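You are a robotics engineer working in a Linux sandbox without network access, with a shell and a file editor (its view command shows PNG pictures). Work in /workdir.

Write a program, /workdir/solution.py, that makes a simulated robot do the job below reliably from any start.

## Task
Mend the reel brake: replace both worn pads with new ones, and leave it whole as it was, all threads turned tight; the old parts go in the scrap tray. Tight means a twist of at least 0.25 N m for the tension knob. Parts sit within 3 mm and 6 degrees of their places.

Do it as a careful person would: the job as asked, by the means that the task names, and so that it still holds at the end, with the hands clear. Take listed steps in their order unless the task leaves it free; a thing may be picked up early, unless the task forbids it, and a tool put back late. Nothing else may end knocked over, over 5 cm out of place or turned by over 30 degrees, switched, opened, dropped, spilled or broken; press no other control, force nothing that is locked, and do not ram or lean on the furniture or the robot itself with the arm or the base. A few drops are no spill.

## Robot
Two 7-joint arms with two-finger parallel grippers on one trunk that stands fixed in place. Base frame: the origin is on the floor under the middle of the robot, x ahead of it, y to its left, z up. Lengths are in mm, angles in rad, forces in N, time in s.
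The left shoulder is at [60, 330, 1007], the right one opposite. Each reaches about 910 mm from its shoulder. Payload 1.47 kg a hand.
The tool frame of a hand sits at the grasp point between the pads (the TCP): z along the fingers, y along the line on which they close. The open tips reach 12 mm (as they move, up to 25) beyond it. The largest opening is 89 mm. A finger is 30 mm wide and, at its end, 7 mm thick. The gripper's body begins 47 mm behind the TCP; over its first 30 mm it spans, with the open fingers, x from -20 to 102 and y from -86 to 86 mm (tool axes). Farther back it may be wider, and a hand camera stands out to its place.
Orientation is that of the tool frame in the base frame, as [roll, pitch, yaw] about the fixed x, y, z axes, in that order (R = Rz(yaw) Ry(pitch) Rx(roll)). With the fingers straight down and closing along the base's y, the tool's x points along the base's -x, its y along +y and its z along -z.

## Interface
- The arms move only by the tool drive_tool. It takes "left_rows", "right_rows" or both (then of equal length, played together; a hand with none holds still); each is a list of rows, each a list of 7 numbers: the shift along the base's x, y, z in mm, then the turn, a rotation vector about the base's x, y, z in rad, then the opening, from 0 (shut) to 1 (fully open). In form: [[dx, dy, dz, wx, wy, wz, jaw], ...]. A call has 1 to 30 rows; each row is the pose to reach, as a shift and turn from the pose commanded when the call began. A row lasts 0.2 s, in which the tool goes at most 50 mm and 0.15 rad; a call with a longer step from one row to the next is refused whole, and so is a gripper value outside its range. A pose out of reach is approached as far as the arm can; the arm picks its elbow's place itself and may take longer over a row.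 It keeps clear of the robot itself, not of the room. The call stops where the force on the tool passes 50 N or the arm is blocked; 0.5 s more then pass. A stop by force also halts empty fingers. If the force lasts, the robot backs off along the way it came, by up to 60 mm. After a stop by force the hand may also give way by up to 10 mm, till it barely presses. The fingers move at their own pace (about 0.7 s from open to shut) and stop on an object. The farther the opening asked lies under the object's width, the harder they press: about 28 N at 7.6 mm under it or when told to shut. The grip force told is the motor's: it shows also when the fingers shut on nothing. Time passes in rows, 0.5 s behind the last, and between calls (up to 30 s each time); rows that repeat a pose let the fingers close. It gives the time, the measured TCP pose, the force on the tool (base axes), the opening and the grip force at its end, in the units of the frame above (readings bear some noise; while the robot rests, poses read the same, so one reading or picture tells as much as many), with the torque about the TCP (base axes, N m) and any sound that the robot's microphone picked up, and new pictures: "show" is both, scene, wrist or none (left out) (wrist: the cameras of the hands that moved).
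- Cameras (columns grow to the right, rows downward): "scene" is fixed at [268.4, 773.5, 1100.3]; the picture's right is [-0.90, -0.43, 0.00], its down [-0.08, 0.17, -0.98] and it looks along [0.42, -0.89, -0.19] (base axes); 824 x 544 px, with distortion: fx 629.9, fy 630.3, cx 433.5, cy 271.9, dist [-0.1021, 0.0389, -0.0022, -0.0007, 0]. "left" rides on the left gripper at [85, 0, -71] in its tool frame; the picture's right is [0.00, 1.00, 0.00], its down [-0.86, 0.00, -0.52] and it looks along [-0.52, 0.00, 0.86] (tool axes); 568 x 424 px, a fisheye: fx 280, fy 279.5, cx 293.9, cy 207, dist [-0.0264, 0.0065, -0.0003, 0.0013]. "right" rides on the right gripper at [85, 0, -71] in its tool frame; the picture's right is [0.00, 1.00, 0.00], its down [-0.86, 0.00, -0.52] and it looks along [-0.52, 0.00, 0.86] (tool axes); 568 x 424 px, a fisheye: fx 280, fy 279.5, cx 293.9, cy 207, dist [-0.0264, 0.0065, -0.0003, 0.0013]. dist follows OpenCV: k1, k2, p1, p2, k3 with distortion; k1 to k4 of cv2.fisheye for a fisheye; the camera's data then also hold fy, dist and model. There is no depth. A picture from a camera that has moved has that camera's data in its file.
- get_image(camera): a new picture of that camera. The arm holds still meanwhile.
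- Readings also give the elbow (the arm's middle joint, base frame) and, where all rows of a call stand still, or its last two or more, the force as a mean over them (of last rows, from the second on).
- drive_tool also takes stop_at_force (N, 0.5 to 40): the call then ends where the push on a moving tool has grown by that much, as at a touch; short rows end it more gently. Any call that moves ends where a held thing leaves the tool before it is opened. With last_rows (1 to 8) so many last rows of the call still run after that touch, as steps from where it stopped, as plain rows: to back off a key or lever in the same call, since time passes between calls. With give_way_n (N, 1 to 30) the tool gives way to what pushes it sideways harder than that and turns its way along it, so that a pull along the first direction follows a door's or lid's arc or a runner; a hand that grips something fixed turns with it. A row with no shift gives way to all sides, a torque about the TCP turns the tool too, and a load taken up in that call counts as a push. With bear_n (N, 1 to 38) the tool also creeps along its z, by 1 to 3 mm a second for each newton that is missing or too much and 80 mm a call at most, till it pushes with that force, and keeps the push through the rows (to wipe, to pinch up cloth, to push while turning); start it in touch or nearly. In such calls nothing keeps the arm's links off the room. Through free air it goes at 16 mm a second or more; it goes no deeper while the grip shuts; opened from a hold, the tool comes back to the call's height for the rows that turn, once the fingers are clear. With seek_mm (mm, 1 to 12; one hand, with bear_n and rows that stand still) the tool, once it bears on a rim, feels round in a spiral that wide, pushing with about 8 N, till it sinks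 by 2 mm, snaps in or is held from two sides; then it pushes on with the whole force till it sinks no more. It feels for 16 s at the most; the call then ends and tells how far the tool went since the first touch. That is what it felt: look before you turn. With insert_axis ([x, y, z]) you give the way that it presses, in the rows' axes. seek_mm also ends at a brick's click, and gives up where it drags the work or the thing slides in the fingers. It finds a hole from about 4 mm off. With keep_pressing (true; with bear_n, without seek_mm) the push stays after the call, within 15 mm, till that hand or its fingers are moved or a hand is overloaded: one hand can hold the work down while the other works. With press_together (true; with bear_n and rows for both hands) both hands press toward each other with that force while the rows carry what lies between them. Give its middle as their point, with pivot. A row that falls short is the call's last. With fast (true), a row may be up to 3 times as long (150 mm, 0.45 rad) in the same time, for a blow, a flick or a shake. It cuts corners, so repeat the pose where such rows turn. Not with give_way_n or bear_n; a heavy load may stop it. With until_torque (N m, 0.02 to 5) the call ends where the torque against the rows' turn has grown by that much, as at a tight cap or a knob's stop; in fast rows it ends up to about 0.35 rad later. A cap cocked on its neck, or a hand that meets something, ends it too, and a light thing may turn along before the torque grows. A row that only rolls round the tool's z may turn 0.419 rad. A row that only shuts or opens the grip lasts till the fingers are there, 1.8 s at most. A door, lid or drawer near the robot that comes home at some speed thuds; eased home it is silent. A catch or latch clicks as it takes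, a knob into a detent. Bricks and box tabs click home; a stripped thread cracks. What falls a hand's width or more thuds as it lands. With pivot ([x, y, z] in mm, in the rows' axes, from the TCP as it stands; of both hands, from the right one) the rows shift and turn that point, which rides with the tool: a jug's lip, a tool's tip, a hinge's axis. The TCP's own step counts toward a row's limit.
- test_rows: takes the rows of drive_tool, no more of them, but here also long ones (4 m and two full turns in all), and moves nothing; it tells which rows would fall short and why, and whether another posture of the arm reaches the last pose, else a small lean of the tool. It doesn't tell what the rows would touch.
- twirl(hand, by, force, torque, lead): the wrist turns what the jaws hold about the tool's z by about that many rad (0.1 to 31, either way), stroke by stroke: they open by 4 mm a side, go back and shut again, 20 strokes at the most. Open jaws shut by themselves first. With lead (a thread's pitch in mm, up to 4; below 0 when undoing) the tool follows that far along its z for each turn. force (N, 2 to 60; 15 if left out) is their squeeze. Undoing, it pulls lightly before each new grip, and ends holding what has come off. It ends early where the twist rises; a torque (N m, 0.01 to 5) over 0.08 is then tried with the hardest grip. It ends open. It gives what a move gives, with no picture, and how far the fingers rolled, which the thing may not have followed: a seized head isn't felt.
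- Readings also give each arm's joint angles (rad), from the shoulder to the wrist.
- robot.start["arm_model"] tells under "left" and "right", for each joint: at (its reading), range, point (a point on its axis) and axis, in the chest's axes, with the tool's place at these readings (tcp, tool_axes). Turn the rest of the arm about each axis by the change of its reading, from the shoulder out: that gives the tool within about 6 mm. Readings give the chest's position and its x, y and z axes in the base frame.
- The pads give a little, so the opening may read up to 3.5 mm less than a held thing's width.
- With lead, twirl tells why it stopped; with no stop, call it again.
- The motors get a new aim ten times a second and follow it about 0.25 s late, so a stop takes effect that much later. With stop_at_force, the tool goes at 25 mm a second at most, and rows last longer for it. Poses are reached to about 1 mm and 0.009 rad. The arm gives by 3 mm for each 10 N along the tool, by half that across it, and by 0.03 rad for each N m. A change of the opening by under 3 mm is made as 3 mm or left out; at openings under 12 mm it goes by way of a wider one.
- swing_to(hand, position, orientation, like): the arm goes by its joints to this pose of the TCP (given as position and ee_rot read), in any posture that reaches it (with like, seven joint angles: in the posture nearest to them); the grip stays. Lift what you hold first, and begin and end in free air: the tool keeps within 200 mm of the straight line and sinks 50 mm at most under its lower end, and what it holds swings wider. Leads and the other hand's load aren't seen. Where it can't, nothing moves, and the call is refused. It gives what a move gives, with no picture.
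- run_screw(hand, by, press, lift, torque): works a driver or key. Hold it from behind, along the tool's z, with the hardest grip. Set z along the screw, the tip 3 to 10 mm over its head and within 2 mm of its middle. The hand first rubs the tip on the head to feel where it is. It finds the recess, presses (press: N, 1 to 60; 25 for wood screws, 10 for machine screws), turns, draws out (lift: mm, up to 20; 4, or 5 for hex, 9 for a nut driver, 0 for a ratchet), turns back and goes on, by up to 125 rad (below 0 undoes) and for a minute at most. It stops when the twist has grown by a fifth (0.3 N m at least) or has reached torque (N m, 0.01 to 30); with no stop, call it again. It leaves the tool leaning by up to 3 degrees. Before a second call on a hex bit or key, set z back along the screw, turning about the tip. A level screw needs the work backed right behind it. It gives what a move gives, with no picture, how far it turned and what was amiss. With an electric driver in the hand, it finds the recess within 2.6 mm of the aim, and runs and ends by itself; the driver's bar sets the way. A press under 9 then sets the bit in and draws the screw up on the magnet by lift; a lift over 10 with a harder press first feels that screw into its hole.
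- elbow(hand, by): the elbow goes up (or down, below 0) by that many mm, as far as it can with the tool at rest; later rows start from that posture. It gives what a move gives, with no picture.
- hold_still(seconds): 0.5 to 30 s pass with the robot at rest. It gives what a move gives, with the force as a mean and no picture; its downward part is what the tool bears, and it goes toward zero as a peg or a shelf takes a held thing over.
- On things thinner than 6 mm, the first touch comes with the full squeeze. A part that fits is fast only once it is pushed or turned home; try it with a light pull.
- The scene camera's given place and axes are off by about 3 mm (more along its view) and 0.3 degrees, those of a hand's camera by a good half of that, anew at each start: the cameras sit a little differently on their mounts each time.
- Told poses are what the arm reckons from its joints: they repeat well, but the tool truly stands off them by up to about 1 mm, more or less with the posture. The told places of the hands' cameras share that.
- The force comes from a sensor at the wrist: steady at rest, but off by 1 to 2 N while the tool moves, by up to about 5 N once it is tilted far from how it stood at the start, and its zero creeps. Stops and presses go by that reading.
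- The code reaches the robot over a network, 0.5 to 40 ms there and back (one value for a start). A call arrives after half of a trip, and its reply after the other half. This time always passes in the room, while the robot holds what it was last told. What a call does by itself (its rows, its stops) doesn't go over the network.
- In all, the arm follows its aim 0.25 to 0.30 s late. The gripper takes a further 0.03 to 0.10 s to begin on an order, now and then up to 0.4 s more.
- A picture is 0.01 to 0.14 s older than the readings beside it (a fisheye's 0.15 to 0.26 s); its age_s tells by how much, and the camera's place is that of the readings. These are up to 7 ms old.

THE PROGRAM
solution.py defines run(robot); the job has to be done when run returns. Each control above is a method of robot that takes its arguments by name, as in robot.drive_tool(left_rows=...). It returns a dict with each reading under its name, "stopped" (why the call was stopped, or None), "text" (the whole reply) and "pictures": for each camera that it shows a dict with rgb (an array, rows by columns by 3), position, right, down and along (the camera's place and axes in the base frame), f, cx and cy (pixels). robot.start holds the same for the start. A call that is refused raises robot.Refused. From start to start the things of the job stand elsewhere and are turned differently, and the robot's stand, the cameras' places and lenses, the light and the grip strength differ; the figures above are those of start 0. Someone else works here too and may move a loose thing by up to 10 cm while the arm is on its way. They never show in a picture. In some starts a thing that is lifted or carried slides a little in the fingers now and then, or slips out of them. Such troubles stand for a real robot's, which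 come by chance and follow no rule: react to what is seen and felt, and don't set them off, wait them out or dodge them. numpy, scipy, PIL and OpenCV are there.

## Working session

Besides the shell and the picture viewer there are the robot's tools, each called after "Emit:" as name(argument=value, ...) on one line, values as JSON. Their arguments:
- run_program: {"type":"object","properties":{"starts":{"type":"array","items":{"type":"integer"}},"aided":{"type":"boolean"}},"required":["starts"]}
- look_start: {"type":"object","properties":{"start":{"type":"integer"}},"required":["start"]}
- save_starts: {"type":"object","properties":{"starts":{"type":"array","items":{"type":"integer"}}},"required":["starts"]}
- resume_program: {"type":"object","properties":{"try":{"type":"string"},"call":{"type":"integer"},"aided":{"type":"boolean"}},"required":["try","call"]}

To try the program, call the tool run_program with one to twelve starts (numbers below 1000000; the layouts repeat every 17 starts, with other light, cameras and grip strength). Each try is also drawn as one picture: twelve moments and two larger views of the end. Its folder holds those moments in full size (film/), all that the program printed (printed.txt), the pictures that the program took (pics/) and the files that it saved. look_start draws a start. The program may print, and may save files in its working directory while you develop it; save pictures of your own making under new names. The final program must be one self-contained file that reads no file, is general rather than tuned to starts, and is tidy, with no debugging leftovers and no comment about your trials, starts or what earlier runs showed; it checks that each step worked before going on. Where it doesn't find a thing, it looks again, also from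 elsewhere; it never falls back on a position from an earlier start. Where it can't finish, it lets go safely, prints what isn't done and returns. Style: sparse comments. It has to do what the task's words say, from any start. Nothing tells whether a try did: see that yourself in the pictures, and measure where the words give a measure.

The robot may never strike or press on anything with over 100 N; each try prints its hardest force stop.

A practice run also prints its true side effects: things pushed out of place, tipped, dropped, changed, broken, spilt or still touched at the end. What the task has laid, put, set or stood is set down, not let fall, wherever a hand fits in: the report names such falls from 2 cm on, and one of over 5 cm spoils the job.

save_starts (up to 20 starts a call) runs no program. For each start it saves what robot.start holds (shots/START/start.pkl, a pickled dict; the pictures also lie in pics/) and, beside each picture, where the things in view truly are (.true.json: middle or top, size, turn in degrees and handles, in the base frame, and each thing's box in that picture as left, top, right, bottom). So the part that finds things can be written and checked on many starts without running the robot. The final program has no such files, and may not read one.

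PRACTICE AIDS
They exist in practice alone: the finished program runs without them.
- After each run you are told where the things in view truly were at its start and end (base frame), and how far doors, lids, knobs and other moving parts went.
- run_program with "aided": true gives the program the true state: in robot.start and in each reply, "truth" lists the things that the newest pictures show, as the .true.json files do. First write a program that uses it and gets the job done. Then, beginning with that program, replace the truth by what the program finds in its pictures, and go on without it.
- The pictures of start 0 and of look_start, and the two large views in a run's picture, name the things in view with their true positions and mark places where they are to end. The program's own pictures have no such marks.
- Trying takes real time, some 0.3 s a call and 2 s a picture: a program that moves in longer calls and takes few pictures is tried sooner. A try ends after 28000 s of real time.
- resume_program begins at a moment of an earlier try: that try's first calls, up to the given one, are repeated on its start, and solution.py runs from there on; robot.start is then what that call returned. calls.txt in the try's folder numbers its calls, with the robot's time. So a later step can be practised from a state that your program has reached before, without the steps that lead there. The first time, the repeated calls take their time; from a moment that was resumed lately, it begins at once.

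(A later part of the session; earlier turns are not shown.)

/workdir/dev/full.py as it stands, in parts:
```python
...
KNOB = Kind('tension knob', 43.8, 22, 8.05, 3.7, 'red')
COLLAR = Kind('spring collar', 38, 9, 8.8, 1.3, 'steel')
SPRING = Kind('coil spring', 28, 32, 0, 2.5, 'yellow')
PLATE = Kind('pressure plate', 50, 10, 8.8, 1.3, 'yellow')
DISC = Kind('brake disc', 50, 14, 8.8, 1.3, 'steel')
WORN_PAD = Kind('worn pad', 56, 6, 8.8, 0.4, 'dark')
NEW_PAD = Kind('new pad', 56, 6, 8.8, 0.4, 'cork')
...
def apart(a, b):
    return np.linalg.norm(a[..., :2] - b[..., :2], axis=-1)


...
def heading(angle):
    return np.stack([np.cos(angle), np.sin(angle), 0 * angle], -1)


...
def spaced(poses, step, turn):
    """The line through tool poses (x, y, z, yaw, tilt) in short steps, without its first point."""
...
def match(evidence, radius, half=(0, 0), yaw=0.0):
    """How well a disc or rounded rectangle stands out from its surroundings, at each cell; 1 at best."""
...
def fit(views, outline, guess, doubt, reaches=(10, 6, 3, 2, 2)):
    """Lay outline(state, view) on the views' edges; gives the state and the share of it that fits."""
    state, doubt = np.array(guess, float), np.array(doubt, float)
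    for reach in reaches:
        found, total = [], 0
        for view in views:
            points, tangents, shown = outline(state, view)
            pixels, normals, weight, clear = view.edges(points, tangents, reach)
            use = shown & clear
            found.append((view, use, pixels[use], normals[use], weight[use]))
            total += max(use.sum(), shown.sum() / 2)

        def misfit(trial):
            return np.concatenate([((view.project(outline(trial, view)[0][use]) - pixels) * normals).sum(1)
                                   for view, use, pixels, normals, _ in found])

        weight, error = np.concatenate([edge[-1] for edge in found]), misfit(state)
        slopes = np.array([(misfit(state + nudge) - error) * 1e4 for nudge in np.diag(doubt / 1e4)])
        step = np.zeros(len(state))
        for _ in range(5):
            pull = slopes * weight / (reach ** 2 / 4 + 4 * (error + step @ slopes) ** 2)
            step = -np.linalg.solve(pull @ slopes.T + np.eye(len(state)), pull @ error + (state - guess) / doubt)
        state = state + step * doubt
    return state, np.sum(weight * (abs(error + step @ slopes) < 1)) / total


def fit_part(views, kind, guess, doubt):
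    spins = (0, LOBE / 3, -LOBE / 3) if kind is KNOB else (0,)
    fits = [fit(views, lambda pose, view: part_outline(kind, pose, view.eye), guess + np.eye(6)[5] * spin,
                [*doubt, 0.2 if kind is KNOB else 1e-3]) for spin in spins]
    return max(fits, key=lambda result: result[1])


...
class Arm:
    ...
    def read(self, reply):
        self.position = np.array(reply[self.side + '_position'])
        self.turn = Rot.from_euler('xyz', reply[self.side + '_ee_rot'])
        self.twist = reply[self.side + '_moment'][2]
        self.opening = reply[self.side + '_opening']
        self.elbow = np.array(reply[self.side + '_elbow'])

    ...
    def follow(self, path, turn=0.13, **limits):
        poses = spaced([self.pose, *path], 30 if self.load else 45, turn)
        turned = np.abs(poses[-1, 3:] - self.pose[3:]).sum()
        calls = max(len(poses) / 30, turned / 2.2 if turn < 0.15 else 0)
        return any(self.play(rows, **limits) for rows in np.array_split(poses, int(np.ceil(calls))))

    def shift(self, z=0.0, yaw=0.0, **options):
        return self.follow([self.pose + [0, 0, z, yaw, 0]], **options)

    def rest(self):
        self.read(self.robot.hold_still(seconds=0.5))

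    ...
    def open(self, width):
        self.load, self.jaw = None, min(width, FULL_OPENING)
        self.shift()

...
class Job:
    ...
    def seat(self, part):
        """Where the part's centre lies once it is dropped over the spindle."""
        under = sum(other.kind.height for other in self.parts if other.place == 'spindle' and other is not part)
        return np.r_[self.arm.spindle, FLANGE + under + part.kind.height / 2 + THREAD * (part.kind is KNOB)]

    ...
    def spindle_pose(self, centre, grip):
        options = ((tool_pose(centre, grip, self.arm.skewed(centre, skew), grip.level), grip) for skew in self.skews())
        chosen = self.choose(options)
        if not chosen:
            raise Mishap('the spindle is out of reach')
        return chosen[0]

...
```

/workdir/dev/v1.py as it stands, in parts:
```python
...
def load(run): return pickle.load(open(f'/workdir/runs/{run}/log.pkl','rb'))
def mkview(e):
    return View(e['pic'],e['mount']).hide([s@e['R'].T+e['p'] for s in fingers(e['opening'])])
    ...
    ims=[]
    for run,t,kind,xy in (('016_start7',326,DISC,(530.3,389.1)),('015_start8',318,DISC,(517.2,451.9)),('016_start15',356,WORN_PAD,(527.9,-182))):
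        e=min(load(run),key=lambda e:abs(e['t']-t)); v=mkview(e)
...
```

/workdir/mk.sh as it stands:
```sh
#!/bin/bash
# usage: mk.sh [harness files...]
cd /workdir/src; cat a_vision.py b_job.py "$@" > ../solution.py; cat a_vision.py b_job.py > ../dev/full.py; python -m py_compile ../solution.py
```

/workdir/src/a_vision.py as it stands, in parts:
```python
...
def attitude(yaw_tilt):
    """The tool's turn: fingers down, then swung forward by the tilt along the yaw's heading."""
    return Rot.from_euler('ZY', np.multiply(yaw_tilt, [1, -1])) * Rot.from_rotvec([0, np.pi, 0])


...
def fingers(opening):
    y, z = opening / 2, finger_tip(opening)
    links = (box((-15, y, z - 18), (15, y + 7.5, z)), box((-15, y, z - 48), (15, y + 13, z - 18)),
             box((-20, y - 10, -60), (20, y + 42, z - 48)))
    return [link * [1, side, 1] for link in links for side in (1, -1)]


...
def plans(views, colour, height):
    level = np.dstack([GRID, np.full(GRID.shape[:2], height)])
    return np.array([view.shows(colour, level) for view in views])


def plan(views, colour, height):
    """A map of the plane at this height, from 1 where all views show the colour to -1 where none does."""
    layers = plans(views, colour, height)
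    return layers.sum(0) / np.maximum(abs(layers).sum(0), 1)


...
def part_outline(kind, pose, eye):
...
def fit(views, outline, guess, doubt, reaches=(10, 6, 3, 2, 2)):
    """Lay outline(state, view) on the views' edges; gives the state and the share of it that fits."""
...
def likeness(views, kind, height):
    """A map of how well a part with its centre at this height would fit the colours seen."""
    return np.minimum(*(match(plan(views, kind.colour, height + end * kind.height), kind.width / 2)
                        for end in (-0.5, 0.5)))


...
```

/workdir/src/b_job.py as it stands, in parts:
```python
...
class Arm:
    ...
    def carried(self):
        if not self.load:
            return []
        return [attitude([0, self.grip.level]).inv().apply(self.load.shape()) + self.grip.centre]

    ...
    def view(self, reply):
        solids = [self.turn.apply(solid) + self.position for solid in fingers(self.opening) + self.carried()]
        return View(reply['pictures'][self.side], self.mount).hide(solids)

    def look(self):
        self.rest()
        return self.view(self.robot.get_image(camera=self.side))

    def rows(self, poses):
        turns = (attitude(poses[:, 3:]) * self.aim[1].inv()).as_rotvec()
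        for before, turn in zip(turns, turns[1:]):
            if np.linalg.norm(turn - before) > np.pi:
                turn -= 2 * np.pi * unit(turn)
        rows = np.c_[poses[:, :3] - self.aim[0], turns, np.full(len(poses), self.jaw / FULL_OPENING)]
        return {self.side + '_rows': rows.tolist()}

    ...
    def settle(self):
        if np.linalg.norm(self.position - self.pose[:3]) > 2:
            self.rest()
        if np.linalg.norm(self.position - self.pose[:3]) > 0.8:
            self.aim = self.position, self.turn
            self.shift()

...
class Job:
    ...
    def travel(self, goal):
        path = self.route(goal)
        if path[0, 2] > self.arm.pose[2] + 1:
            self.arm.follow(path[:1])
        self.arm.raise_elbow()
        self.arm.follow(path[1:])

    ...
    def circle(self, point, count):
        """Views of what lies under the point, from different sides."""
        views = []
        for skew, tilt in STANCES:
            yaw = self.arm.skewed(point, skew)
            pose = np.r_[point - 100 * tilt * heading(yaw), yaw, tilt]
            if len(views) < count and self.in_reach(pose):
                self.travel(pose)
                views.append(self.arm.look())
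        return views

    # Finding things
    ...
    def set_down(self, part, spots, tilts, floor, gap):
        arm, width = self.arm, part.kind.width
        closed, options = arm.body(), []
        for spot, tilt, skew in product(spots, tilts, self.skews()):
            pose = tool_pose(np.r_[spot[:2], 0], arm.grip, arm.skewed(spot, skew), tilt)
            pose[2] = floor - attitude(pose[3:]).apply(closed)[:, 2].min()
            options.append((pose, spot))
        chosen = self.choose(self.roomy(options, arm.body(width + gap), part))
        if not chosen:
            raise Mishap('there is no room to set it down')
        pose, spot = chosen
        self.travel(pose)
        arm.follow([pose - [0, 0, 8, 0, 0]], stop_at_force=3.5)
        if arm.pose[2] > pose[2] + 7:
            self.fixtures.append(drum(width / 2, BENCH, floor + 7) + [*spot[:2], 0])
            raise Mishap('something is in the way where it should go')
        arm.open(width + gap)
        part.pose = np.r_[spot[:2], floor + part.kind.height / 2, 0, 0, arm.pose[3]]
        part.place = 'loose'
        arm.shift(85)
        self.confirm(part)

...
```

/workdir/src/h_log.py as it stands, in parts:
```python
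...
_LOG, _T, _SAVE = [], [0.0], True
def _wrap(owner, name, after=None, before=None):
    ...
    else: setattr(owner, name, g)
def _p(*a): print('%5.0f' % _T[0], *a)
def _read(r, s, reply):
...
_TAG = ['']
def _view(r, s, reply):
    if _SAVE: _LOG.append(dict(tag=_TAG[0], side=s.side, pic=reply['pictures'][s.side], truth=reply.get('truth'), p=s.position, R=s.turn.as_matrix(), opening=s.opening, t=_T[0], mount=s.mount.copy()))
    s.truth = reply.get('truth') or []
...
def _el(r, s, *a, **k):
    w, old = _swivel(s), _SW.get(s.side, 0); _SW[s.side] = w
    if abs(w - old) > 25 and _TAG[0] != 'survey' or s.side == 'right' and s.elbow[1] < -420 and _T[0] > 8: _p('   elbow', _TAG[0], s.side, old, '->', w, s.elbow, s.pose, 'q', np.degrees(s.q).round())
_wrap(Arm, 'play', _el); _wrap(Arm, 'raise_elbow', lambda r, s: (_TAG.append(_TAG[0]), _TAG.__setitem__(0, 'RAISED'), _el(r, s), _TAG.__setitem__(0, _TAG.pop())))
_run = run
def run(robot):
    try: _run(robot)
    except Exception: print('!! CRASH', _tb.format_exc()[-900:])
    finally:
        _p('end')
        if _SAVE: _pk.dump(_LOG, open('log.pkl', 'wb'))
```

View /workdir/pics/z.png

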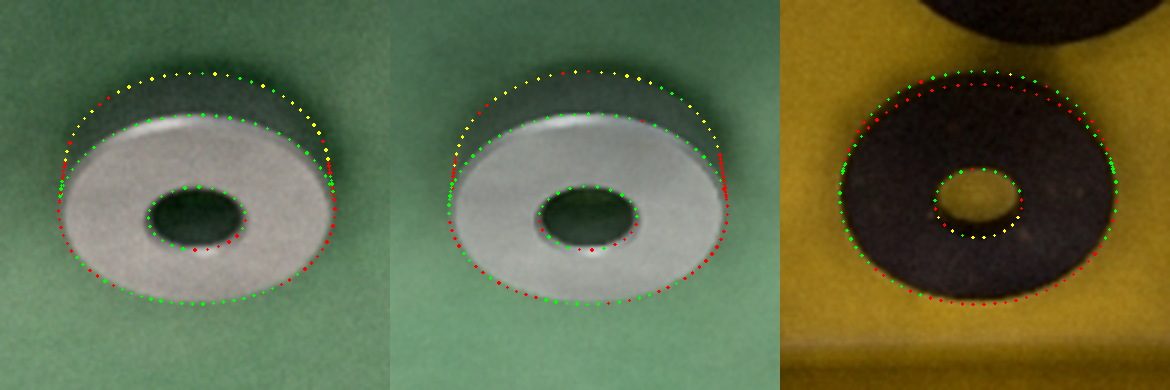

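```bash
cd /workdir && cat > dev/v2.py <<'E'
import re,glob,importlib,types
from v1 import *
import full
src=open('/workdir/dev/full.py').read()
KINDS={k.name:k for k in (KNOB,COLLAR,SPRING,PLATE,DISC,WORN_PAD,NEW_PAD)}
cases=[]
for d in sorted(glob.glob('/workdir/runs/01[56]_*')):
    L=load(d.split('/')[-1])
    for l in open(d+'/printed.txt'):
        m=re.match(r' *(\d+) +confirm (\w+ \w+) \[(.*?)\]',l)
        if m:
            e=min(L,key=lambda e:abs(e['t']-int(m[1])))
            cases.append((KINDS[m[2]],mkview(e),np.array(m[3].split(),float)))
rng=np.random.default_rng(0)
for tol in (1,1.5,2):
    mod=types.ModuleType('m'); exec(src.replace("abs(error + step @ slopes) < 1)",f"abs(error + step @ slopes) < {tol})"),mod.__dict__)
    res={}
    for kind,v,p in cases:
        kind=getattr(mod,[n for n in ('KNOB','COLLAR','SPRING','PLATE','DISC','WORN_PAD','NEW_PAD') if getattr(full,n) is kind][0])
        v.__class__=mod.View
        t=mod.fit_part([v],kind,np.r_[p+np.r_[rng.normal(0,1,2),0],0,0,0],[5,5,0.3,1e-3,1e-3])[1]
        fp,f=mod.fit_part([v],kind,np.r_[p+rng.uniform(12,70)*heading(np.array(rng.uniform(0,7))),0,0,0],[5,5,0.3,1e-3,1e-3])
        if apart(fp,p)<3: f=0
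        res.setdefault(kind.name,[]).append((t,f))
    print('tol',tol)
    for k,r in res.items():
        r=np.array(r); print('  %-15s true'%k,np.sort(r[:,0])[:4].round(2),'false',np.sort(r[:,1])[-3:].round(2))
E
cd dev && python v2.py
```

```text
tol 1
  tension knob    true [0.61 0.63 0.66 0.67] false [0.16 0.18 0.19]
  spring collar   true [0.62 0.62 0.62 0.64] false [0.09 0.1  0.17]
  coil spring     true [0.64 0.72 0.72 0.73] false [0.2  0.29 0.36]
  pressure plate  true [0.7  0.75 0.75 0.75] false [0.11 0.11 0.17]
  worn pad        true [0.53 0.53 0.53 0.55] false [0.12 0.13 0.18]
  brake disc      true [0.5  0.51 0.53 0.56] false [0.12 0.12 0.16]
  new pad         true [0.66 0.67 0.7  0.73] false [0.15 0.15 0.15]
tol 1.5
  tension knob    true [0.66 0.68 0.68 0.68] false [0.16 0.17 0.19]
  spring collar   true [0.62 0.63 0.64 0.64] false [0.13 0.13 0.15]
  coil spring     true [0.68 0.72 0.73 0.75] false [0.23 0.27 0.28]
  pressure plate  true [0.71 0.72 0.72 0.74] false [0.18 0.19 0.21]
  worn pad        true [0.61 0.62 0.63 0.64] false [0.15 0.19 0.21]
  brake disc      true [0.54 0.56 0.56 0.57] false [0.13 0.17 0.26]
  new pad         true [0.73 0.73 0.75 0.77] false [0.2  0.21 0.23]
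tol 2
  tension knob    true [0.61 0.64 0.65 0.66] false [0.19 0.2  0.21]
  spring collar   true [0.6  0.62 0.62 0.63] false [0.13 0.13 0.18]
  coil spring     true [0.7  0.71 0.72 0.73] false [0.26 0.27 0.42]
  pressure plate  true [0.73 0.73 0.75 0.77] false [0.15 0.15 0.18]
  worn pad        true [0.62 0.64 0.64 0.65] false [0.18 0.18 0.22]
  brake disc      true [0.54 0.58 0.59 0.59] false [0.13 0.13 0.15]
  new pad         true [0.74 0.74 0.74 0.76] false [0.2  0.21 0.22]
```

```bash
cd /workdir && cp src/a_vision.py dev/a_vision_v1.py && cp src/b_job.py dev/b_job_v1.py && python - <<'E'
s=open('src/a_vision.py').read()
s=s.replace("abs(error + step @ slopes) < 1)","abs(error + step @ slopes) < 1.4)")
s=s.replace('''def plan(views, colour, height):
    """A map of the plane at this height, from 1 where all views show the colour to -1 where none does."""
    layers = plans(views, colour, height)
    return layers.sum(0) / np.maximum(abs(layers).sum(0), 1)
''','''def plan(views, colour, height, unseen=0):
    """A map of the plane at this height, from 1 where all views show the colour to -1 where none does."""
    layers = plans(views, colour, height)
    return np.where(layers.any(0), layers.sum(0) / np.maximum(abs(layers).sum(0), 1), np.float32(unseen))
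''')
s=s.replace("plan(views, kind.colour, height + end * kind.height)","plan(views, kind.colour, height + end * kind.height, -1)")
open('src/a_vision.py','w').write(s)
s=open('src/b_job.py').read()
s=s.replace('''        solids = [self.turn.apply(solid) + self.position for solid in fingers(self.opening) + self.carried()]
''','''        solids = [self.turn.apply(solid) + self.position for solid in fingers(self.opening)]
''')
s=s.replace('''    def rows(self, poses):
''','''    def gauge(self):
        """Measure how the load sits in the fingers; True if it has slid."""
        def outline(state, view):
            centre, turn = self.position + self.turn.apply(state[:3]), self.turn * attitude([0, state[3]]).inv()
            points, tangents, shown = part_outline(self.load.kind, np.zeros(6), turn.inv().apply(view.eye - centre))
            return turn.apply(points) + centre, turn.apply(tangents), shown

        views, before = [self.look()], np.r_[self.grip.centre, self.grip.level]
        state, quality = fit(views, outline, before, [4, 0.5, 4, 0.15])
        self.gauged = state, quality
        return False

    def rows(self, poses):
''')
s=s.replace('''        pose, spot = chosen
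        self.travel(pose)
''','''        pose, spot = chosen
        self.travel(pose)
        arm.gauge()
''')
s=s.replace('''        self.travel(pose)
        arm.settle()
        tries =''','''        self.travel(pose)
        arm.gauge()
        arm.settle()
        tries =''')
open('src/b_job.py','w').write(s)
s=open('src/h_log.py').read()
s=s.replace("def _p(*a): print('%5.0f' % _T[0], *a)","_F = open('log.txt', 'w')\ndef _p(*a): print('%5.0f' % _T[0], *a, file=_F, flush=True)")
s=s.replace("mount=s.mount.copy()))","mount=s.mount.copy(), load=s.load and s.load.kind.name, grip=s.load and tuple(s.grip)))")
s=s.replace("_run = run\n","""def _gauge(r, s):
    c = [t for t in s.truth if t['name'] == {'new pad': 'brake pad'}.get(s.load.kind.name, s.load.kind.name)]
    t = min(c, key=lambda t: np.linalg.norm(t['centre'] - s.position)) if c else None
    _p('  gauge', s.load.kind.name, r, 'nom', _NOM[0], 'fit-nom', s.gauged[0] * [1, 1, 1, 57.3] - _NOM[0], 'q %.2f' % s.gauged[1], 'true-nom', t and (s.turn.inv().apply(t['centre'] - s.position) - _NOM[0][:3]), t and t['tilt'])
_NOM = [0]
_wrap(Arm, 'gauge', _gauge, lambda s: _NOM.__setitem__(0, np.r_[s.grip.centre, s.grip.level * 57.3]))
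_run = run
""")
s=s.replace("    except Exception: print('!! CRASH', _tb.format_exc()[-900:])","    except Exception: print('!! CRASH', _tb.format_exc()[-900:])")
s=s.replace("if abs(w - old) > 25 and _TAG[0] != 'survey' or","if abs(w - old) > 35 and _TAG[0] != 'survey' or")
open('src/h_log.py','w').write(s)
E
./mk.sh h_log.py
```

```text
(no output)
```

Emit:
run_program(starts=[4,8,11,12], aided=true)

```text
start 4: the program ran to its end; ended at 715 s after 471 calls; force stops 0; side effects: none; picture: runs/017_start4/film.png
truly, at the start (base frame, mm): brake pad middle [446.0, 164.0, 755.0], turned -102.0 degrees; brake disc middle [530.0, 30.0, 811.0], turned -90.0 degrees; brake pad middle [538.0, 144.0, 755.0], turned -102.0 degrees; pressure plate middle [530.0, 30.0, 829.0], turned -90.0 degrees; coil spring middle [530.0, 30.0, 850.0], turned -90.0 degrees; spring collar middle [530.0, 30.0, 870.0], turned -90.0 degrees; tension knob middle [530.0, 30.0, 886.0], turned -90.0 degrees; worn pad middle [530.0, 30.0, 801.0], turned -90.0 degrees; worn pad middle [530.0, 30.0, 821.0], turned -90.0 degrees; scrap tray top [588.0, -303.0, 744.0], turned -81.0 degrees; pad rest middle [492.0, 154.0, 746.0], turned -102.0 degrees
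truly, at the end (base frame, mm): brake pad middle [530.0, 31.0, 821.0], turned -111.0 degrees; brake disc middle [530.0, 31.0, 811.0], turned -92.0 degrees; brake pad middle [530.0, 31.0, 801.0], turned -113.0 degrees; pressure plate middle [530.0, 30.0, 829.0], turned -97.0 degrees; coil spring middle [531.0, 30.0, 850.0], turned -91.0 degrees; spring collar middle [530.0, 31.0, 870.0], turned -100.0 degrees; tension knob middle [530.0, 30.0, 886.0], turned -155.0 degrees; worn pad middle [621.0, -298.0, 747.0], turned -148.0 degrees; worn pad middle [558.0, -318.0, 747.0], turned -125.0 degrees; scrap tray top [590.0, -301.0, 744.0], turned -81.0 degrees; scrap tray middle [590.0, -301.0, 755.0], turned -81.0 degrees; pad rest middle [492.0, 154.0, 746.0], turned -102.0 degrees
The brake is mended.

start 8: the program ran to its end; ended at 710 s after 479 calls; force stops 0; side effects: none; picture: runs/017_start8/film.png
truly, at the start (base frame, mm): brake pad middle [362.0, 260.0, 755.0], turned -63.0 degrees; brake disc middle [530.0, 80.0, 811.0], turned -90.0 degrees; brake pad middle [445.0, 303.0, 755.0], turned -63.0 degrees; pressure plate middle [530.0, 80.0, 829.0], turned -90.0 degrees; coil spring middle [530.0, 80.0, 850.0], turned -90.0 degrees; spring collar middle [530.0, 80.0, 870.0], turned -90.0 degrees; tension knob middle [530.0, 80.0, 886.0], turned -90.0 degrees; worn pad middle [530.0, 80.0, 801.0], turned -90.0 degrees; worn pad middle [530.0, 80.0, 821.0], turned -90.0 degrees; scrap tray top [418.0, -96.0, 744.0], turned -124.0 degrees; scrap tray middle [418.0, -96.0, 755.0], turned -124.0 degrees; pad rest middle [403.0, 281.0, 746.0], turned -63.0 degrees; reel brake leaflet middle [803.0, 57.0, 873.0], turned -93.0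 degrees
truly, at the end (base frame, mm): brake pad middle [530.0, 81.0, 801.0], turned -89.0 degrees; brake disc middle [530.0, 80.0, 811.0], turned -93.0 degrees; brake pad middle [530.0, 80.0, 821.0], turned -91.0 degrees; pressure plate middle [530.0, 80.0, 829.0], turned -92.0 degrees; coil spring middle [530.0, 81.0, 850.0], turned -91.0 degrees; spring collar middle [530.0, 81.0, 870.0], turned -92.0 degrees; tension knob middle [530.0, 80.0, 886.0], turned -149.0 degrees; worn pad middle [449.0, -106.0, 747.0], turned -42.0 degrees; worn pad middle [390.0, -77.0, 747.0], turned -34.0 degrees; scrap tray top [418.0, -95.0, 744.0], turned -124.0 degrees; pad rest middle [403.0, 281.0, 746.0], turned -63.0 degrees; scrap tray middle [418.0, -95.0, 755.0], turned -124.0 degrees
The brake is mended.

start 11: the program ran to its end; ended at 755 s after 499 calls; force stops 0; side effects: none; picture: runs/017_start11/film.png
truly, at the start (base frame, mm): brake pad middle [463.0, 249.0, 755.0], turned -77.0 degrees; brake disc middle [580.0, 30.0, 811.0], turned -90.0 degrees; brake pad middle [555.0, 269.0, 755.0], turned -77.0 degrees; pressure plate middle [580.0, 30.0, 829.0], turned -90.0 degrees; coil spring middle [580.0, 30.0, 850.0], turned -90.0 degrees; spring collar middle [580.0, 30.0, 870.0], turned -90.0 degrees; tension knob middle [580.0, 30.0, 886.0], turned -90.0 degrees; worn pad middle [580.0, 30.0, 801.0], turned -90.0 degrees; worn pad middle [580.0, 30.0, 821.0], turned -90.0 degrees; scrap tray top [582.0, -230.0, 744.0], turned -85.0 degrees
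truly, at the end (base frame, mm): brake pad middle [580.0, 30.0, 801.0], turned -96.0 degrees; brake disc middle [580.0, 30.0, 811.0], turned -92.0 degrees; brake pad middle [580.0, 30.0, 821.0], turned -74.0 degrees; pressure plate middle [580.0, 30.0, 829.0], turned -117.0 degrees; coil spring middle [580.0, 31.0, 850.0], turned -92.0 degrees; spring collar middle [580.0, 30.0, 870.0], turned -94.0 degrees; tension knob middle [580.0, 30.0, 886.0], turned -150.0 degrees; worn pad middle [617.0, -235.0, 747.0], turned -35.0 degrees; worn pad middle [548.0, -234.0, 747.0], turned -124.0 degrees; scrap tray top [582.0, -229.0, 744.0], turned -85.0 degrees; pad rest middle [509.0, 259.0, 746.0], turned -77.0 degrees; scrap tray middle [582.0, -229.0, 755.0], turned -85.0 degrees
The brake is mended.

start 12: the program ran to its end; ended at 656 s after 423 calls; force stops 0; side effects: none; picture: runs/017_start12/film.png
truly, at the start (base frame, mm): brake pad middle [464.0, 253.0, 755.0], turned -73.0 degrees; brake disc middle [630.0, 80.0, 811.0], turned -90.0 degrees; brake pad middle [554.0, 281.0, 755.0], turned -73.0 degrees; pressure plate middle [630.0, 80.0, 829.0], turned -90.0 degrees; coil spring middle [630.0, 80.0, 850.0], turned -90.0 degrees; spring collar middle [630.0, 80.0, 870.0], turned -90.0 degrees; tension knob middle [630.0, 80.0, 886.0], turned -90.0 degrees; worn pad middle [630.0, 80.0, 801.0], turned -90.0 degrees; worn pad middle [630.0, 80.0, 821.0], turned -90.0 degrees; scrap tray top [651.0, -262.0, 744.0], turned -86.0 degrees; pad rest middle [509.0, 267.0, 746.0], turned -73.0 degrees
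truly, at the end (base frame, mm): brake pad middle [630.0, 80.0, 821.0], turned -88.0 degrees; brake disc middle [630.0, 80.0, 811.0], turned -89.0 degrees; brake pad middle [630.0, 80.0, 801.0], turned -90.0 degrees; pressure plate middle [630.0, 80.0, 829.0], turned -90.0 degrees; coil spring middle [630.0, 81.0, 850.0], turned -90.0 degrees; spring collar middle [630.0, 80.0, 870.0], turned -89.0 degrees; tension knob middle [630.0, 80.0, 886.0], turned -143.0 degrees; worn pad middle [686.0, -259.0, 747.0], turned -36.0 degrees; worn pad middle [615.0, -265.0, 747.0], turned -117.0 degrees; scrap tray top [652.0, -261.0, 744.0], turned -86.0 degrees; pad rest middle [509.0, 267.0, 746.0], turned -73.0 degrees; scrap tray middle [652.0, -261.0, 755.0], turned -86.0 degrees
The brake is mended.
```

```bash
cd /workdir && for r in runs/017_*; do echo == $r; grep -E 'gauge|!!|  on ' $r/log.txt | grep -v "on .*touches \['[^,]*$" | sed 's/False nom \[[^]]*\]//; s/  */ /g' | cut -c1-150; done
```

```text
== runs/017_start11
 184 gauge tension knob fit-nom [ 1.4 -0. 4.1 1.8] q 0.73 true-nom [1. 0.1 4.8] 1
 206 gauge spring collar fit-nom [ 0. -0.2 -0.2 0.4] q 0.70 true-nom [ 0.1 -0.6 0.6] 0
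 233 gauge coil spring fit-nom [-2.1 0.5 0.2 2.7] q 0.46 true-nom [-0.8 -0.5 0.2] 1
 256 !! MISHAP take_off it slipped out of the fingers 
 276 gauge pressure plate fit-nom [-0.7 0. 0.7 0.4] q 0.81 true-nom [-0.4 -0.3 0.4] 0
 304 gauge worn pad fit-nom [ 0. -0. 1.1 0.6] q 0.87 true-nom [ 1.1 -0.4 0.7] 23
 336 gauge brake disc fit-nom [-0.7 -0.3 1.7 0. ] q 0.82 true-nom [0.1 0.4 1.5] 0
 366 gauge worn pad fit-nom [-0.1 -0.6 0.1 0.8] q 0.82 true-nom [ 1. 0.2 -0.1] 23
 393 gauge new pad fit-nom [-0.8 -0.1 1.7 0.1] q 0.85 true-nom [ 0.2 -0. 0.4] 0
 416 gauge brake disc fit-nom [-0.4 -0.1 0.5 0.5] q 0.74 true-nom [ 0.1 -0.8 -0.4] 0
 439 !! TEXT ['heard: thud']
 439 !! MISHAP put_on it slipped out of the fingers []
 474 gauge new pad fit-nom [-1.2 -0.3 1.2 -1.5] q 0.79 true-nom [-0.3 -0.2 0.2] 2
 493 gauge new pad fit-nom [-0.4 -0.1 1.5 0.2] q 0.83 true-nom [ 0.6 -0.4 0.5] 0
 515 !! MISHAP pick_up the fingers did not shut on it 
 570 gauge pressure plate fit-nom [-0.9 -0.2 1.3 0.5] q 0.86 true-nom [-0.4 -0.1 1.3] 0
 598 gauge coil spring fit-nom [-4.2 0.6 3.4 2.5] q 0.60 true-nom [ 0.7 0.5 -0.7] 0
 626 gauge spring collar fit-nom [-0.9 0.1 3.5 5.3] q 0.48 true-nom [-0.1 -0.1 -0. ] 0
 647 gauge tension knob fit-nom [ 0.3 -0.1 -2.8 0.7] q 0.57 true-nom [ 0.5 0.1 -2.3] 0
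== runs/017_start12
 176 !! MISHAP park it slipped out of the fingers 
 222 gauge spring collar fit-nom [ 0.3 -0.1 0.1 2.3] q 0.61 true-nom [0.2 0.5 0.7] 4
 245 gauge coil spring fit-nom [-4.9 0.6 4.5 2.2] q 0.57 true-nom [ 0.7 0.6 -0.8] 0
 271 gauge pressure plate fit-nom [ 0.3 -0.2 1.6 0.4] q 0.70 true-nom [ 1.6 0.2 -0.2] 0
 303 gauge worn pad fit-nom [-1.1 0.3 0.4 0.9] q 0.89 true-nom [ 0.3 0.3 -0.1] 23
 338 gauge brake disc fit-nom [-1.4 0.1 0.9 0.2] q 0.81 true-nom [ 0.4 0.1 -0.2] 0
 373 gauge worn pad fit-nom [-1.7 -0.1 1.4 1. ] q 0.80 true-nom [-1. -0. 0.5] 23
 403 gauge new pad fit-nom [-1.1 0.2 0.8 -0. ] q 0.82 true-nom [-0. 0.4 -1.3] 0
 428 gauge brake disc fit-nom [0.1 0.2 0.4 0.2] q 0.63 true-nom [ 1.6 0.7 -0.6] 0
 452 gauge new pad fit-nom [-0.7 0.3 0.3 0.7] q 0.62 true-nom [ 0. 0.9 -0.3] 2
 479 gauge pressure plate fit-nom [-0.1 -0.1 -0.4 0.7] q 0.78 true-nom [ 0.4 0.1 -1. ] 0
 501 gauge coil spring fit-nom [-1.7 0.3 0.7 3.6] q 0.38 true-nom [ 1.4 0.3 -1.7] 0
 525 gauge spring collar fit-nom [ 0.2 -0.1 0.1 0.4] q 0.61 true-nom [ 0.2 0.7 -0.4] 0
 548 gauge tension knob fit-nom [ 0.5 -0. 0.2 1.1] q 0.76 true-nom [1. 0.1 0.3] 0
== runs/017_start4
 189 gauge tension knob fit-nom [ 0.7 -0.1 -0.7 0.7] q 0.77 true-nom [-0.1 -0. -0.1] 0
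 210 !! MISHAP park it slipped out of the fingers 
 253 gauge coil spring fit-nom [-4.3 0.6 3.5 3.8] q 0.44 true-nom [-0.8 -0.3 -0.1] 0
 279 gauge pressure plate fit-nom [ 1. -0.3 0. -0.1] q 0.77 true-nom [ 1.2 -0.9 -1.1] 1
 309 gauge worn pad fit-nom [-1.4 -0.3 0.9 0.7] q 0.91 true-nom [-0.5 0.1 0.6] 23
 345 gauge brake disc fit-nom [-0.7 -0. 1.1 0.1] q 0.82 true-nom [-0.4 -0.4 -0.2] 0
 378 gauge worn pad fit-nom [-0.7 -0.6 1.8 0.5] q 0.75 true-nom [ 0.7 -0.2 0.2] 23
 404 gauge new pad fit-nom [-0.5 -0. 1.5 0.1] q 0.80 true-nom [ 0.9 -0. 0.1] 0
 433 gauge brake disc fit-nom [ 0.4 -0.3 -0.1 0.2] q 0.66 true-nom [ 0.8 -0. -1.3] 0
 457 gauge new pad fit-nom [-0.4 -0.1 1.3 -0. ] q 0.75 true-nom [ 0.6 -0.2 -0.6] 0
 480 !! MISHAP put_on it slipped out of the fingers []
 519 gauge pressure plate fit-nom [-0.5 -0.1 0.5 0.6] q 0.67 true-nom [-0.2 -0.1 -0.7] 0
 529 on pressure plate touches ['870.3[ 1 0 -1]', '823.6[1 0 0]']
 544 gauge coil spring fit-nom [-1.2 -0.1 1.4 2.4] q 0.39 true-nom [ 1. -0. -1.3] 0
 569 gauge spring collar fit-nom [1.5 0.1 1.9 6.1] q 0.45 true-nom [ 1.4 0.4 -0.2] 0
 594 gauge tension knob fit-nom [ 1. -0. -0.8 0.8] q 0.73 true-nom [ 0.9 -0.2 0.2] 0
== runs/017_start8
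 188 gauge tension knob fit-nom [-1.7 -0.3 -4.1 0.7] q 0.84 true-nom [-0.5 0.3 -4.1] 0
 210 gauge spring collar fit-nom [-0.4 -0.1 0.2 0.6] q 0.80 true-nom [-0.5 0.4 -0.2] 0
 233 gauge coil spring fit-nom [ 1.2 0.2 -0.1 4.2] q 0.29 true-nom [-0.6 0.3 1.2] 0
 259 gauge pressure plate fit-nom [-1.5 -0.2 1.5 0.7] q 0.84 true-nom [-0.5 0.6 0.5] 1
 287 gauge worn pad fit-nom [-0.5 -0.4 -0.4 0.3] q 0.80 true-nom [ 0.4 -0.4 -0.1] 13
 322 gauge brake disc fit-nom [-1. -0.3 0.4 -1.3] q 0.64 true-nom [-0.7 0.4 0.2] 0
 353 gauge worn pad fit-nom [-1.3 -0.4 -0.1 0.4] q 0.86 true-nom [ 0.2 -0.2 -1.3] 13
 381 gauge new pad fit-nom [-1.6 -0.2 1.3 0.3] q 0.90 true-nom [ 0.2 0.5 -1. ] 0
 413 !! MISHAP put_on it does not go down on its seat ['861.9[ 3 -1 -1]', '860.6[ 2 -1 -1]', '855.0[-1 -2 -1]', '857.3[-2 1 1]', '858.1[1 0 0]', '858.
 421 gauge new pad fit-nom [-2. 0.1 1.4 1. ] q 0.77 true-nom [ 0. 0.5 -1.2] 1
 444 gauge new pad fit-nom [-0.5 -0.3 0.4 0.5] q 0.86 true-nom [ 0.6 0.7 -1.2] 0
 455 on new pad touches ['845.8[ 3 -1 -1]', '797.9[2 0 0]']
 476 gauge brake disc fit-nom [-0.5 -0.2 1.7 0.5] q 0.86 true-nom [0.6 0.4 0.7] 0
 500 gauge new pad fit-nom [-1.4 -0.2 1.4 0.1] q 0.91 true-nom [ 0.3 0.6 -0.9] 0
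 527 gauge pressure plate fit-nom [-0.4 0.1 1. 0.6] q 0.88 true-nom [ 0.3 -0. 1.2] 0
 550 gauge coil spring fit-nom [-2.6 0.6 2.6 4.4] q 0.53 true-nom [ 1.9 0.1 -1. ] 0
 575 gauge spring collar fit-nom [0.6 0.2 0.1 0.8] q 0.81 true-nom [ 1. 0.5 -0.8] 0
 597 gauge tension knob fit-nom [0.1 0. 0.2 1.1] q 0.86 true-nom [ 0.5 0. -0.1] 0
```

```bash
cd /workdir && cat > src/h_bind.py <<'E'
_put = Job.put_on
def _exp(s, part):
    arm = s.arm
    pose = s.spindle_pose(s.seat(part), arm.grip)
    s.travel(pose); arm.settle(); arm.rest(); f0 = arm.f.copy(); top = arm.pose.copy()
    def show(tag): _p(tag, arm.pose[:3] - pose[:3], 'e', arm.position - arm.pose[:3], 'f', arm.f - f0, 'm', (arm.m * 100).round())
    def tilt():
        arm.look(); t = min((t for t in arm.truth if t['name'] == 'brake pad'), key=lambda t: np.linalg.norm(t['centre'] - arm.position)); _p('   true', t['centre'], t['tilt'])
    show('top'); tilt()
    for k in range(9):
        arm.shift(-8); show('down')
    tilt()
    mid = arm.pose.copy()
    for ax in (0, 1):
        for d in (-2.5, -1.5, -0.7, 0, 0.7, 1.5, 2.5):
            arm.follow([mid + np.eye(5)[ax] * d]); show('side')
    tilt()
    for off in ([0, 0], [-2, 0], [2, 0], [0, 2], [0, -2]):
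        arm.follow([mid + np.r_[off, 25, 0, 0]]); show('up')
        for kw in (dict(stop_at_force=5), dict(stop_at_force=12)):
            r = arm.follow([mid + np.r_[off, -20, 0, 0]], **kw); show('%s %s' % (kw, r))
            if r: _p('     ', arm.reply['stopped'][:300])
            else: break
        tilt()
        arm.follow([mid + np.r_[off, 25, 0, 0]]); 
        rep = s.robot.drive_tool(**arm.rows(spaced([arm.pose, mid + np.r_[off, -20, 0, 0]], 10, 0.1)), give_way_n=3, stop_at_force=8); arm.read(rep)
        _p('   giveway', arm.position - mid[:3], (arm.turn * attitude(mid[3:]).inv()).as_rotvec() * 57.3, arm.f - f0, rep['stopped'], [l for l in rep['text'].split('\n') if ':' not in l[:25]])
        arm.aim = arm.position, arm.turn; arm.pose[:3] = arm.position
    raise KeyboardInterrupt
Job.put_on = _exp
_run2 = run
def run(robot):
    try: _run2(robot)
    except KeyboardInterrupt: pass
E
./mk.sh h_log.py h_bind.py
```

```text
(no output)
```

Emit:
run_program(starts=[8], aided=true)

```text
start 8: the program ran to its end; ended at 499 s after 361 calls; force stops 0; side effects: brake pad is still touched; picture: runs/018_start8/film.png
truly, at the start (base frame, mm): brake pad middle [362.0, 260.0, 755.0], turned -63.0 degrees; brake disc middle [530.0, 80.0, 811.0], turned -90.0 degrees; brake pad middle [445.0, 303.0, 755.0], turned -63.0 degrees; pressure plate middle [530.0, 80.0, 829.0], turned -90.0 degrees; coil spring middle [530.0, 80.0, 850.0], turned -90.0 degrees; spring collar middle [530.0, 80.0, 870.0], turned -90.0 degrees; tension knob middle [530.0, 80.0, 886.0], turned -90.0 degrees; worn pad middle [530.0, 80.0, 801.0], turned -90.0 degrees; worn pad middle [530.0, 80.0, 821.0], turned -90.0 degrees; scrap tray top [418.0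, -96.0, 744.0], turned -124.0 degrees; scrap tray middle [418.0, -96.0, 755.0], turned -124.0 degrees; pad rest middle [403.0, 281.0, 746.0], turned -63.0 degrees; reel brake leaflet middle [803.0, 57.0, 873.0], turned -93.0 degrees
truly, at the end (base frame, mm): brake pad middle [530.0, 80.0, 819.0], turned -63.0 degrees; brake disc middle [517.0, 450.0, 747.0], turned -48.0 degrees; brake pad middle [445.0, 303.0, 755.0], turned -63.0 degrees; pressure plate middle [716.0, 366.0, 745.0], turned -61.0 degrees; coil spring middle [367.0, 98.0, 756.0], turned -100.0 degrees; spring collar middle [598.0, 363.0, 744.0], turned -60.0 degrees; tension knob middle [599.0, 238.0, 751.0], turned -179.0 degrees; worn pad middle [445.0, -114.0, 747.0], turned -72.0 degrees; worn pad middle [391.0, -76.0, 747.0], turned -34.0 degrees; scrap tray top [418.0, -95.0, 744.0], turned -124.0 degrees; scrap tray middle [418.0, -95.0, 755.0], turned -124.0 degrees; pad rest middle [403.0, 281.0, 746.0], turned -63.0 degrees; reel brake leaflet middle [803.0, 57.0, 873.0], turned -93.0 degrees
```

```bash
cd /workdir && sed -n '/ top /,$p' runs/018_start8/log.txt | grep -v '!! off' | sed 's/  */ /g' | cut -c1-330
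```

```text
 380 top [ 0. 0. 113.2] e [-0.4 0.1 -0.3] f [0. 0. 0.] m [ 2. 20. -14.]
 381 true [529.0, 81.0, 914.0] 0
 381 down [ 0. 0. 105.2] e [0.2 0.1 0.4] f [-0.1 -0.2 -0.1] m [ 3. 19. -11.]
 382 down [ 0. 0. 97.2] e [ 0.1 0.1 -0.1] f [-0.1 -0.1 -0.4] m [ 0. 19. -13.]
 383 down [ 0. 0. 89.2] e [ 0.2 -0. 0.2] f [-0.2 0.1 0. ] m [ 1. 18. -12.]
 384 down [ 0. 0. 81.2] e [-0. -0.1 -0.3] f [ 0. -0.3 -0.1] m [ 3. 19. -13.]
 384 down [ 0. 0. 73.2] e [ 0.4 -0.1 0. ] f [ 0.1 -0.1 -0.1] m [ 1. 21. -14.]
 385 down [ 0. 0. 65.2] e [ 0.2 -0. 0.4] f [ 1.8 -0.3 -0.7] m [ 2. 21. -15.]
 386 down [ 0. 0. 57.2] e [ 0.1 -0.3 0.5] f [ 0.4 -0.3 0. ] m [ 4. 20. -13.]
 387 down [ 0. 0. 49.2] e [ 0.3 -0.4 -0.4] f [ 1.1 -0.5 -0.5] m [ 0. 21. -16.]
 387 down [ 0. 0. 41.2] e [ 0.4 -0.1 0.4] f [ 2.1 -0.3 -0.5] m [ -2. 16. -13.]
 388 true [529.0, 81.0, 843.0] 0
 389 side [-2.5 0. 41.2] e [ 2.8 -0.1 0.4] f [ 7.5 -1.6 -2.1] m [ 3. 4. -9.]
 390 side [-1.5 0. 41.2] e [ 1.8 -0.1 0.4] f [ 6.4 -1.8 -1.9] m [ 1. 11. -11.]
 391 side [-0.7 0. 41.2] e [ 1.1 -0.1 0.5] f [2.8 0.1 0. ] m [ 4. 16. -13.]
 391 side [ 0. 0. 41.2] e [ 0.4 -0.1 0.5] f [ 3. 0.1 -0.4] m [ 1. 16. -14.]
 392 side [ 0.7 0. 41.2] e [-0.3 -0.1 0.4] f [ 0.5 -0.3 0. ] m [ 3. 17. -11.]
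 393 side [ 1.5 0. 41.2] e [-0.4 0.1 -0.1] f [-0.4 -0.5 -0.3] m [ 2. 17. -11.]
 394 side [ 2.5 0. 41.2] e [-1.1 -0.4 -0.5] f [-3. 0.4 0.4] m [ 2. 25. -15.]
 394 side [ 0. -2.5 41.2] e [0.4 1.5 0.1] f [ 0.9 2.1 -0.5] m [ 8. 15. -11.]
 395 side [ 0. -1.5 41.2] e [0.1 0.6 0.3] f [ 2.1 0.7 -0.4] m [ 7. 18. -13.]
 396 side [ 0. -0.7 41.2] e [ 0.1 -0.2 0.3] f [2.1 1. 0. ] m [ 7. 14. -12.]
 397 side [ 0. 0. 41.2] e [-0. -0.6 0.4] f [ 1.7 -1.1 -0.1] m [ 5. 15. -12.]
 397 side [ 0. 0.7 41.2] e [ 0.2 -0.8 0.2] f [ 2.1 -1.4 -0.4] m [ 0. 15. -12.]
 398 side [ 0. 1.5 41.2] e [ 0.2 -1.6 0.2] f [ 2.3 -2.2 -0.4] m [ 0. 16. -12.]
 399 side [ 0. 2.5 41.2] e [ 0.2 -2.5 0.2] f [ 2.1 -3.6 -0.7] m [ -7. 14. -11.]
 400 true [529.0, 81.0, 843.0] 0
 401 up [ 0. 0. 66.2] e [ 0.1 0.2 -0.4] f [ 0.5 1. -0.5] m [ 0. 17. -13.]
 403 {'stop_at_force': 5} False [ 0. 0. 21.2] e [-0.1 0.6 0.3] f [2.2 0.5 0.3] m [ 5. 13. -11.]
 404 true [530.0, 80.0, 822.0] 2
 407 giveway [ -0. 0.9 -20.7] [-0.2 -0.1 0.1] [0.9 0.1 0.1] None ["left joints allow a turn about the tool's z of: [4.189, -1.92]"]
 408 up [-2. 0. 66.2] e [2. 2.9 0.4] f [ 4.5 4. -2.2] m [ 6. 9. -11.]
 410 {'stop_at_force': 5} True [-2. 0. 62.8] e [2.1 2.7 0. ] f [0.9 0.2 0.5] m [ 7. 21. -15.]
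 410 stopped in row 1 (left hand): the force on the tool changed by as much as was asked; the commanded pose now lies on the row's line, as far along as the tool got
 412 {'stop_at_force': 12} False [-2. 0. 21.2] e [ 2.2 2.9 -0.2] f [0. 0.1 0.1] m [ 2. 20. -14.]
 413 true [530.0, 80.0, 819.0] 5
 416 giveway [ 0.4 2.7 -20.2] [ 0.2 -0.3 -0.1] [ 0.1 -0.2 0.3] None ["left joints allow a turn about the tool's z of: [4.363, -1.92]"]
 417 !! MISHAP pick_up it slipped out of the fingers 
 428 grip l new pad o 55.7 rel 50.0 tilt 0.63 level 0.63 f [ 1.3 -0.2 -0.3]
 436 top [ 0. 0. 113.2] e [-0.6 0.3 -0.3] f [0. 0. 0.] m [ 0. 16. -11.]
 437 true [529.0, 80.0, 914.0] 0
 438 down [ 0. 0. 105.2] e [ 0.1 0.3 -0.1] f [ 0.3 -0.1 0.1] m [ 3. 20. -14.]
 439 down [ 0. 0. 97.2] e [ 0.1 0.3 -0. ] f [0.2 0. 0.2] m [ 2. 19. -13.]
 440 down [ 0. 0. 89.2] e [-0.1 -0.2 0.4] f [0.4 0. 0.2] m [ 3. 21. -15.]
 440 down [ 0. 0. 81.2] e [ 0.3 -0. -0.2] f [0.5 0. 0. ] m [ 1. 22. -15.]
 441 down [ 0. 0. 73.2] e [-0.2 -0.1 -0.1] f [0.7 0.5 0.5] m [ 3. 18. -13.]
 442 down [ 0. 0. 65.2] e [ 0.4 0.4 -0.1] f [ 0.4 -0.2 0.2] m [ 6. 20. -12.]
 443 down [ 0. 0. 57.2] e [-0.1 0.4 -0.1] f [ 0.3 0.1 -0.1] m [ -2. 19. -13.]
 443 down [ 0. 0. 49.2] e [ 0.1 0.5 -0.1] f [0.5 0.1 0.1] m [ 0. 21. -14.]
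 444 down [ 0. 0. 41.2] e [0.2 0.4 0.1] f [ 0.1 -0.1 -0.1] m [ 2. 18. -11.]
 445 true [530.0, 80.0, 842.0] 1
 446 side [-2.5 0. 41.2] e [2.4 0.5 0.2] f [ 4. -0.1 -1.1] m [ 2. 16. -12.]
 447 side [-1.5 0. 41.2] e [1.3 0.5 0.2] f [ 4. -0.2 -1.1] m [ 4. 16. -12.]
 447 side [-0.7 0. 41.2] e [0.6 0.5 0.2] f [ 2.8 0.3 -0.4] m [ 5. 14. -11.]
 448 side [ 0. 0. 41.2] e [0.2 0.1 0.1] f [ 0.6 1.4 -0.2] m [ 4. 22. -14.]
 449 side [ 0.7 0. 41.2] e [-0.3 -0. 0.1] f [ 0.5 1.6 -0.4] m [ 5. 20. -12.]
 450 side [ 1.5 0. 41.2] e [-0.5 -0. -0.1] f [-2. 2.4 0.9] m [ 9. 24. -12.]
 450 side [ 2.5 0. 41.2] e [-1.4 -0. -0.1] f [-2.6 2.6 0.9] m [ 8. 27. -14.]
 451 side [ 0. -2.5 41.2] e [ 1. 2.5 -0.1] f [ 0.6 4. -0.3] m [ 8. 18. -12.]
 452 side [ 0. -1.5 41.2] e [ 0.9 1.5 -0.1] f [ 0.6 2.5 -0.4] m [ 5. 21. -14.]
 453 side [ 0. -0.7 41.2] e [ 0.9 0.7 -0.1] f [ 0.6 2.8 -0.1] m [ 5. 22. -15.]
 453 side [ 0. 0. 41.2] e [0.5 0.1 0.1] f [1.8 1.3 0. ] m [ 7. 20. -15.]
 454 side [ 0. 0.7 41.2] e [ 0.5 -0.6 0.1] f [ 0.8 0.8 -0.2] m [ 2. 18. -13.]
 455 side [ 0. 1.5 41.2] e [-0.1 -1. 0.3] f [ 1.3 -0.7 0. ] m [ 0. 18. -15.]
 456 side [ 0. 2.5 41.2] e [ 0.2 -1.5 0.3] f [ 0.4 -1.9 0.2] m [ -4. 24. -17.]
 457 true [530.0, 81.0, 842.0] 0
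 458 up [ 0. 0. 66.2] e [0.5 1. 0.1] f [ 0.7 4. -0.3] m [ 9. 19. -14.]
 460 {'stop_at_force': 5} True [ 0. 0. 57.1] e [ 0.6 0.2 -0. ] f [-0.8 2.3 -0.2] m [ 5. 22. -14.]
 460 stopped in row 1 (left hand): the force on the tool changed by as much as was asked; the commanded pose now lies on the row's line, as far along as the tool got
 462 {'stop_at_force': 12} False [ 0. 0. 21.2] e [ 0.6 -0.4 0.4] f [1.2 3. 0.8] m [ 13. 22. -14.]
 462 true [530.0, 80.0, 823.0] 0
 466 giveway [ 0.3 -0.5 -19.4] [ 0.1 -0.3 0. ] [2.6 2. 1.1] None ["left joints allow a turn about the tool's z of: [4.363, -1.745]"]
 467 up [-2. 0. 66.2] e [ 1.9 0.3 -1.4] f [ 9.3 0.4 -3.6] m [ 1. 7. -12.]
 468 {'stop_at_force': 5} True [-2. 0. 64.4] e [ 2. 0.3 -0. ] f [ 3.5 2. -0.1] m [ 4. 17. -15.]
 468 stopped in row 1 (left hand): the force on the tool changed by as much as was asked; the commanded pose now lies on the row's line, as far along as the tool got
 470 {'stop_at_force': 12} False [-2. 0. 21.2] e [2.1 0.3 2.8] f [4.9 2.3 2.4] m [ 6. 15. -15.]
 471 true [529.0, 80.0, 824.0] 1
 473 giveway [-0.2 0.7 21.2] [-0.1 -0.2 0.3] [ 2.7 0.7 -0.8] stopped in row 2 (left hand): the force on the tool changed by as much as was asked; the commanded pose now lies on the row's line, as far along as the tool got ["left joints allow a turn about the tool's z of: [4.363, -1.745]", "stopped in row 2 (left hand): the force
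 474 up [ 2. 0. 66.2] e [-1.6 0.1 0.4] f [-1.6 1.8 -0.6] m [ 2. 22. -14.]
 476 {'stop_at_force': 5} False [ 2. 0. 21.2] e [-1. -0.3 -0. ] f [-2.4 0.4 0.7] m [ -2. 30. -16.]
 477 true [530.0, 80.0, 821.0] 3
 481 giveway [ 1.2 -0.2 -19.3] [-0.2 -0.1 -0.2] [-3.1 0.1 1.6] None ["left joints allow a turn about the tool's z of: [4.363, -1.745]"]
 482 up [ 0. 2. 66.2] e [ 0.5 -0.5 -0.3] f [ 0.3 -2.6 -0.9] m [ 1. 24. -15.]
 483 {'stop_at_force': 5} True [ 0. 2. 61.6] e [ 0.7 -0.4 -0. ] f [ 0. -0.6 0.2] m [ -3. 23. -15.]
 483 stopped in row 1 (left hand): the force on the tool changed by as much as was asked; the commanded pose now lies on the row's line, as far along as the tool got
 485 {'stop_at_force': 12} False [ 0. 2. 21.2] e [ 0.3 -0.1 0.6] f [ 1.6 -2. 0. ] m [ -4. 18. -14.]
 486 true [530.0, 81.0, 820.0] 1
 490 giveway [ 0.5 2.3 -19.4] [-0.1 0.1 0.1] [-1.1 -3. 1.4] None ["left joints allow a turn about the tool's z of: [4.363, -1.745]"]
 491 up [ 0. -2. 66.2] e [ 0.6 2.8 -0.8] f [-0.8 2.3 0. ] m [ 7. 26. -15.]
 493 {'stop_at_force': 5} True [ 0. -2. 37.5] e [ 0.5 2. -0. ] f [0.4 1. 0.1] m [ -1. 22. -14.]
 493 stopped in row 2 (left hand): the force on the tool changed by as much as was asked; the commanded pose now lies on the row's line, as far along as the tool got
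 494 {'stop_at_force': 12} False [ 0. -2. 21.2] e [0.7 1.5 0.1] f [-0.1 2.1 1. ] m [ 7. 21. -14.]
 495 true [530.0, 80.0, 819.0] 3
 498 giveway [ 0.5 -0.9 -20.5] [ 0.1 -0. 0.3] [0.6 0.3 0.1] None ["left joints allow a turn about the tool's z of: [4.363, -1.745]"]
 498 end
```

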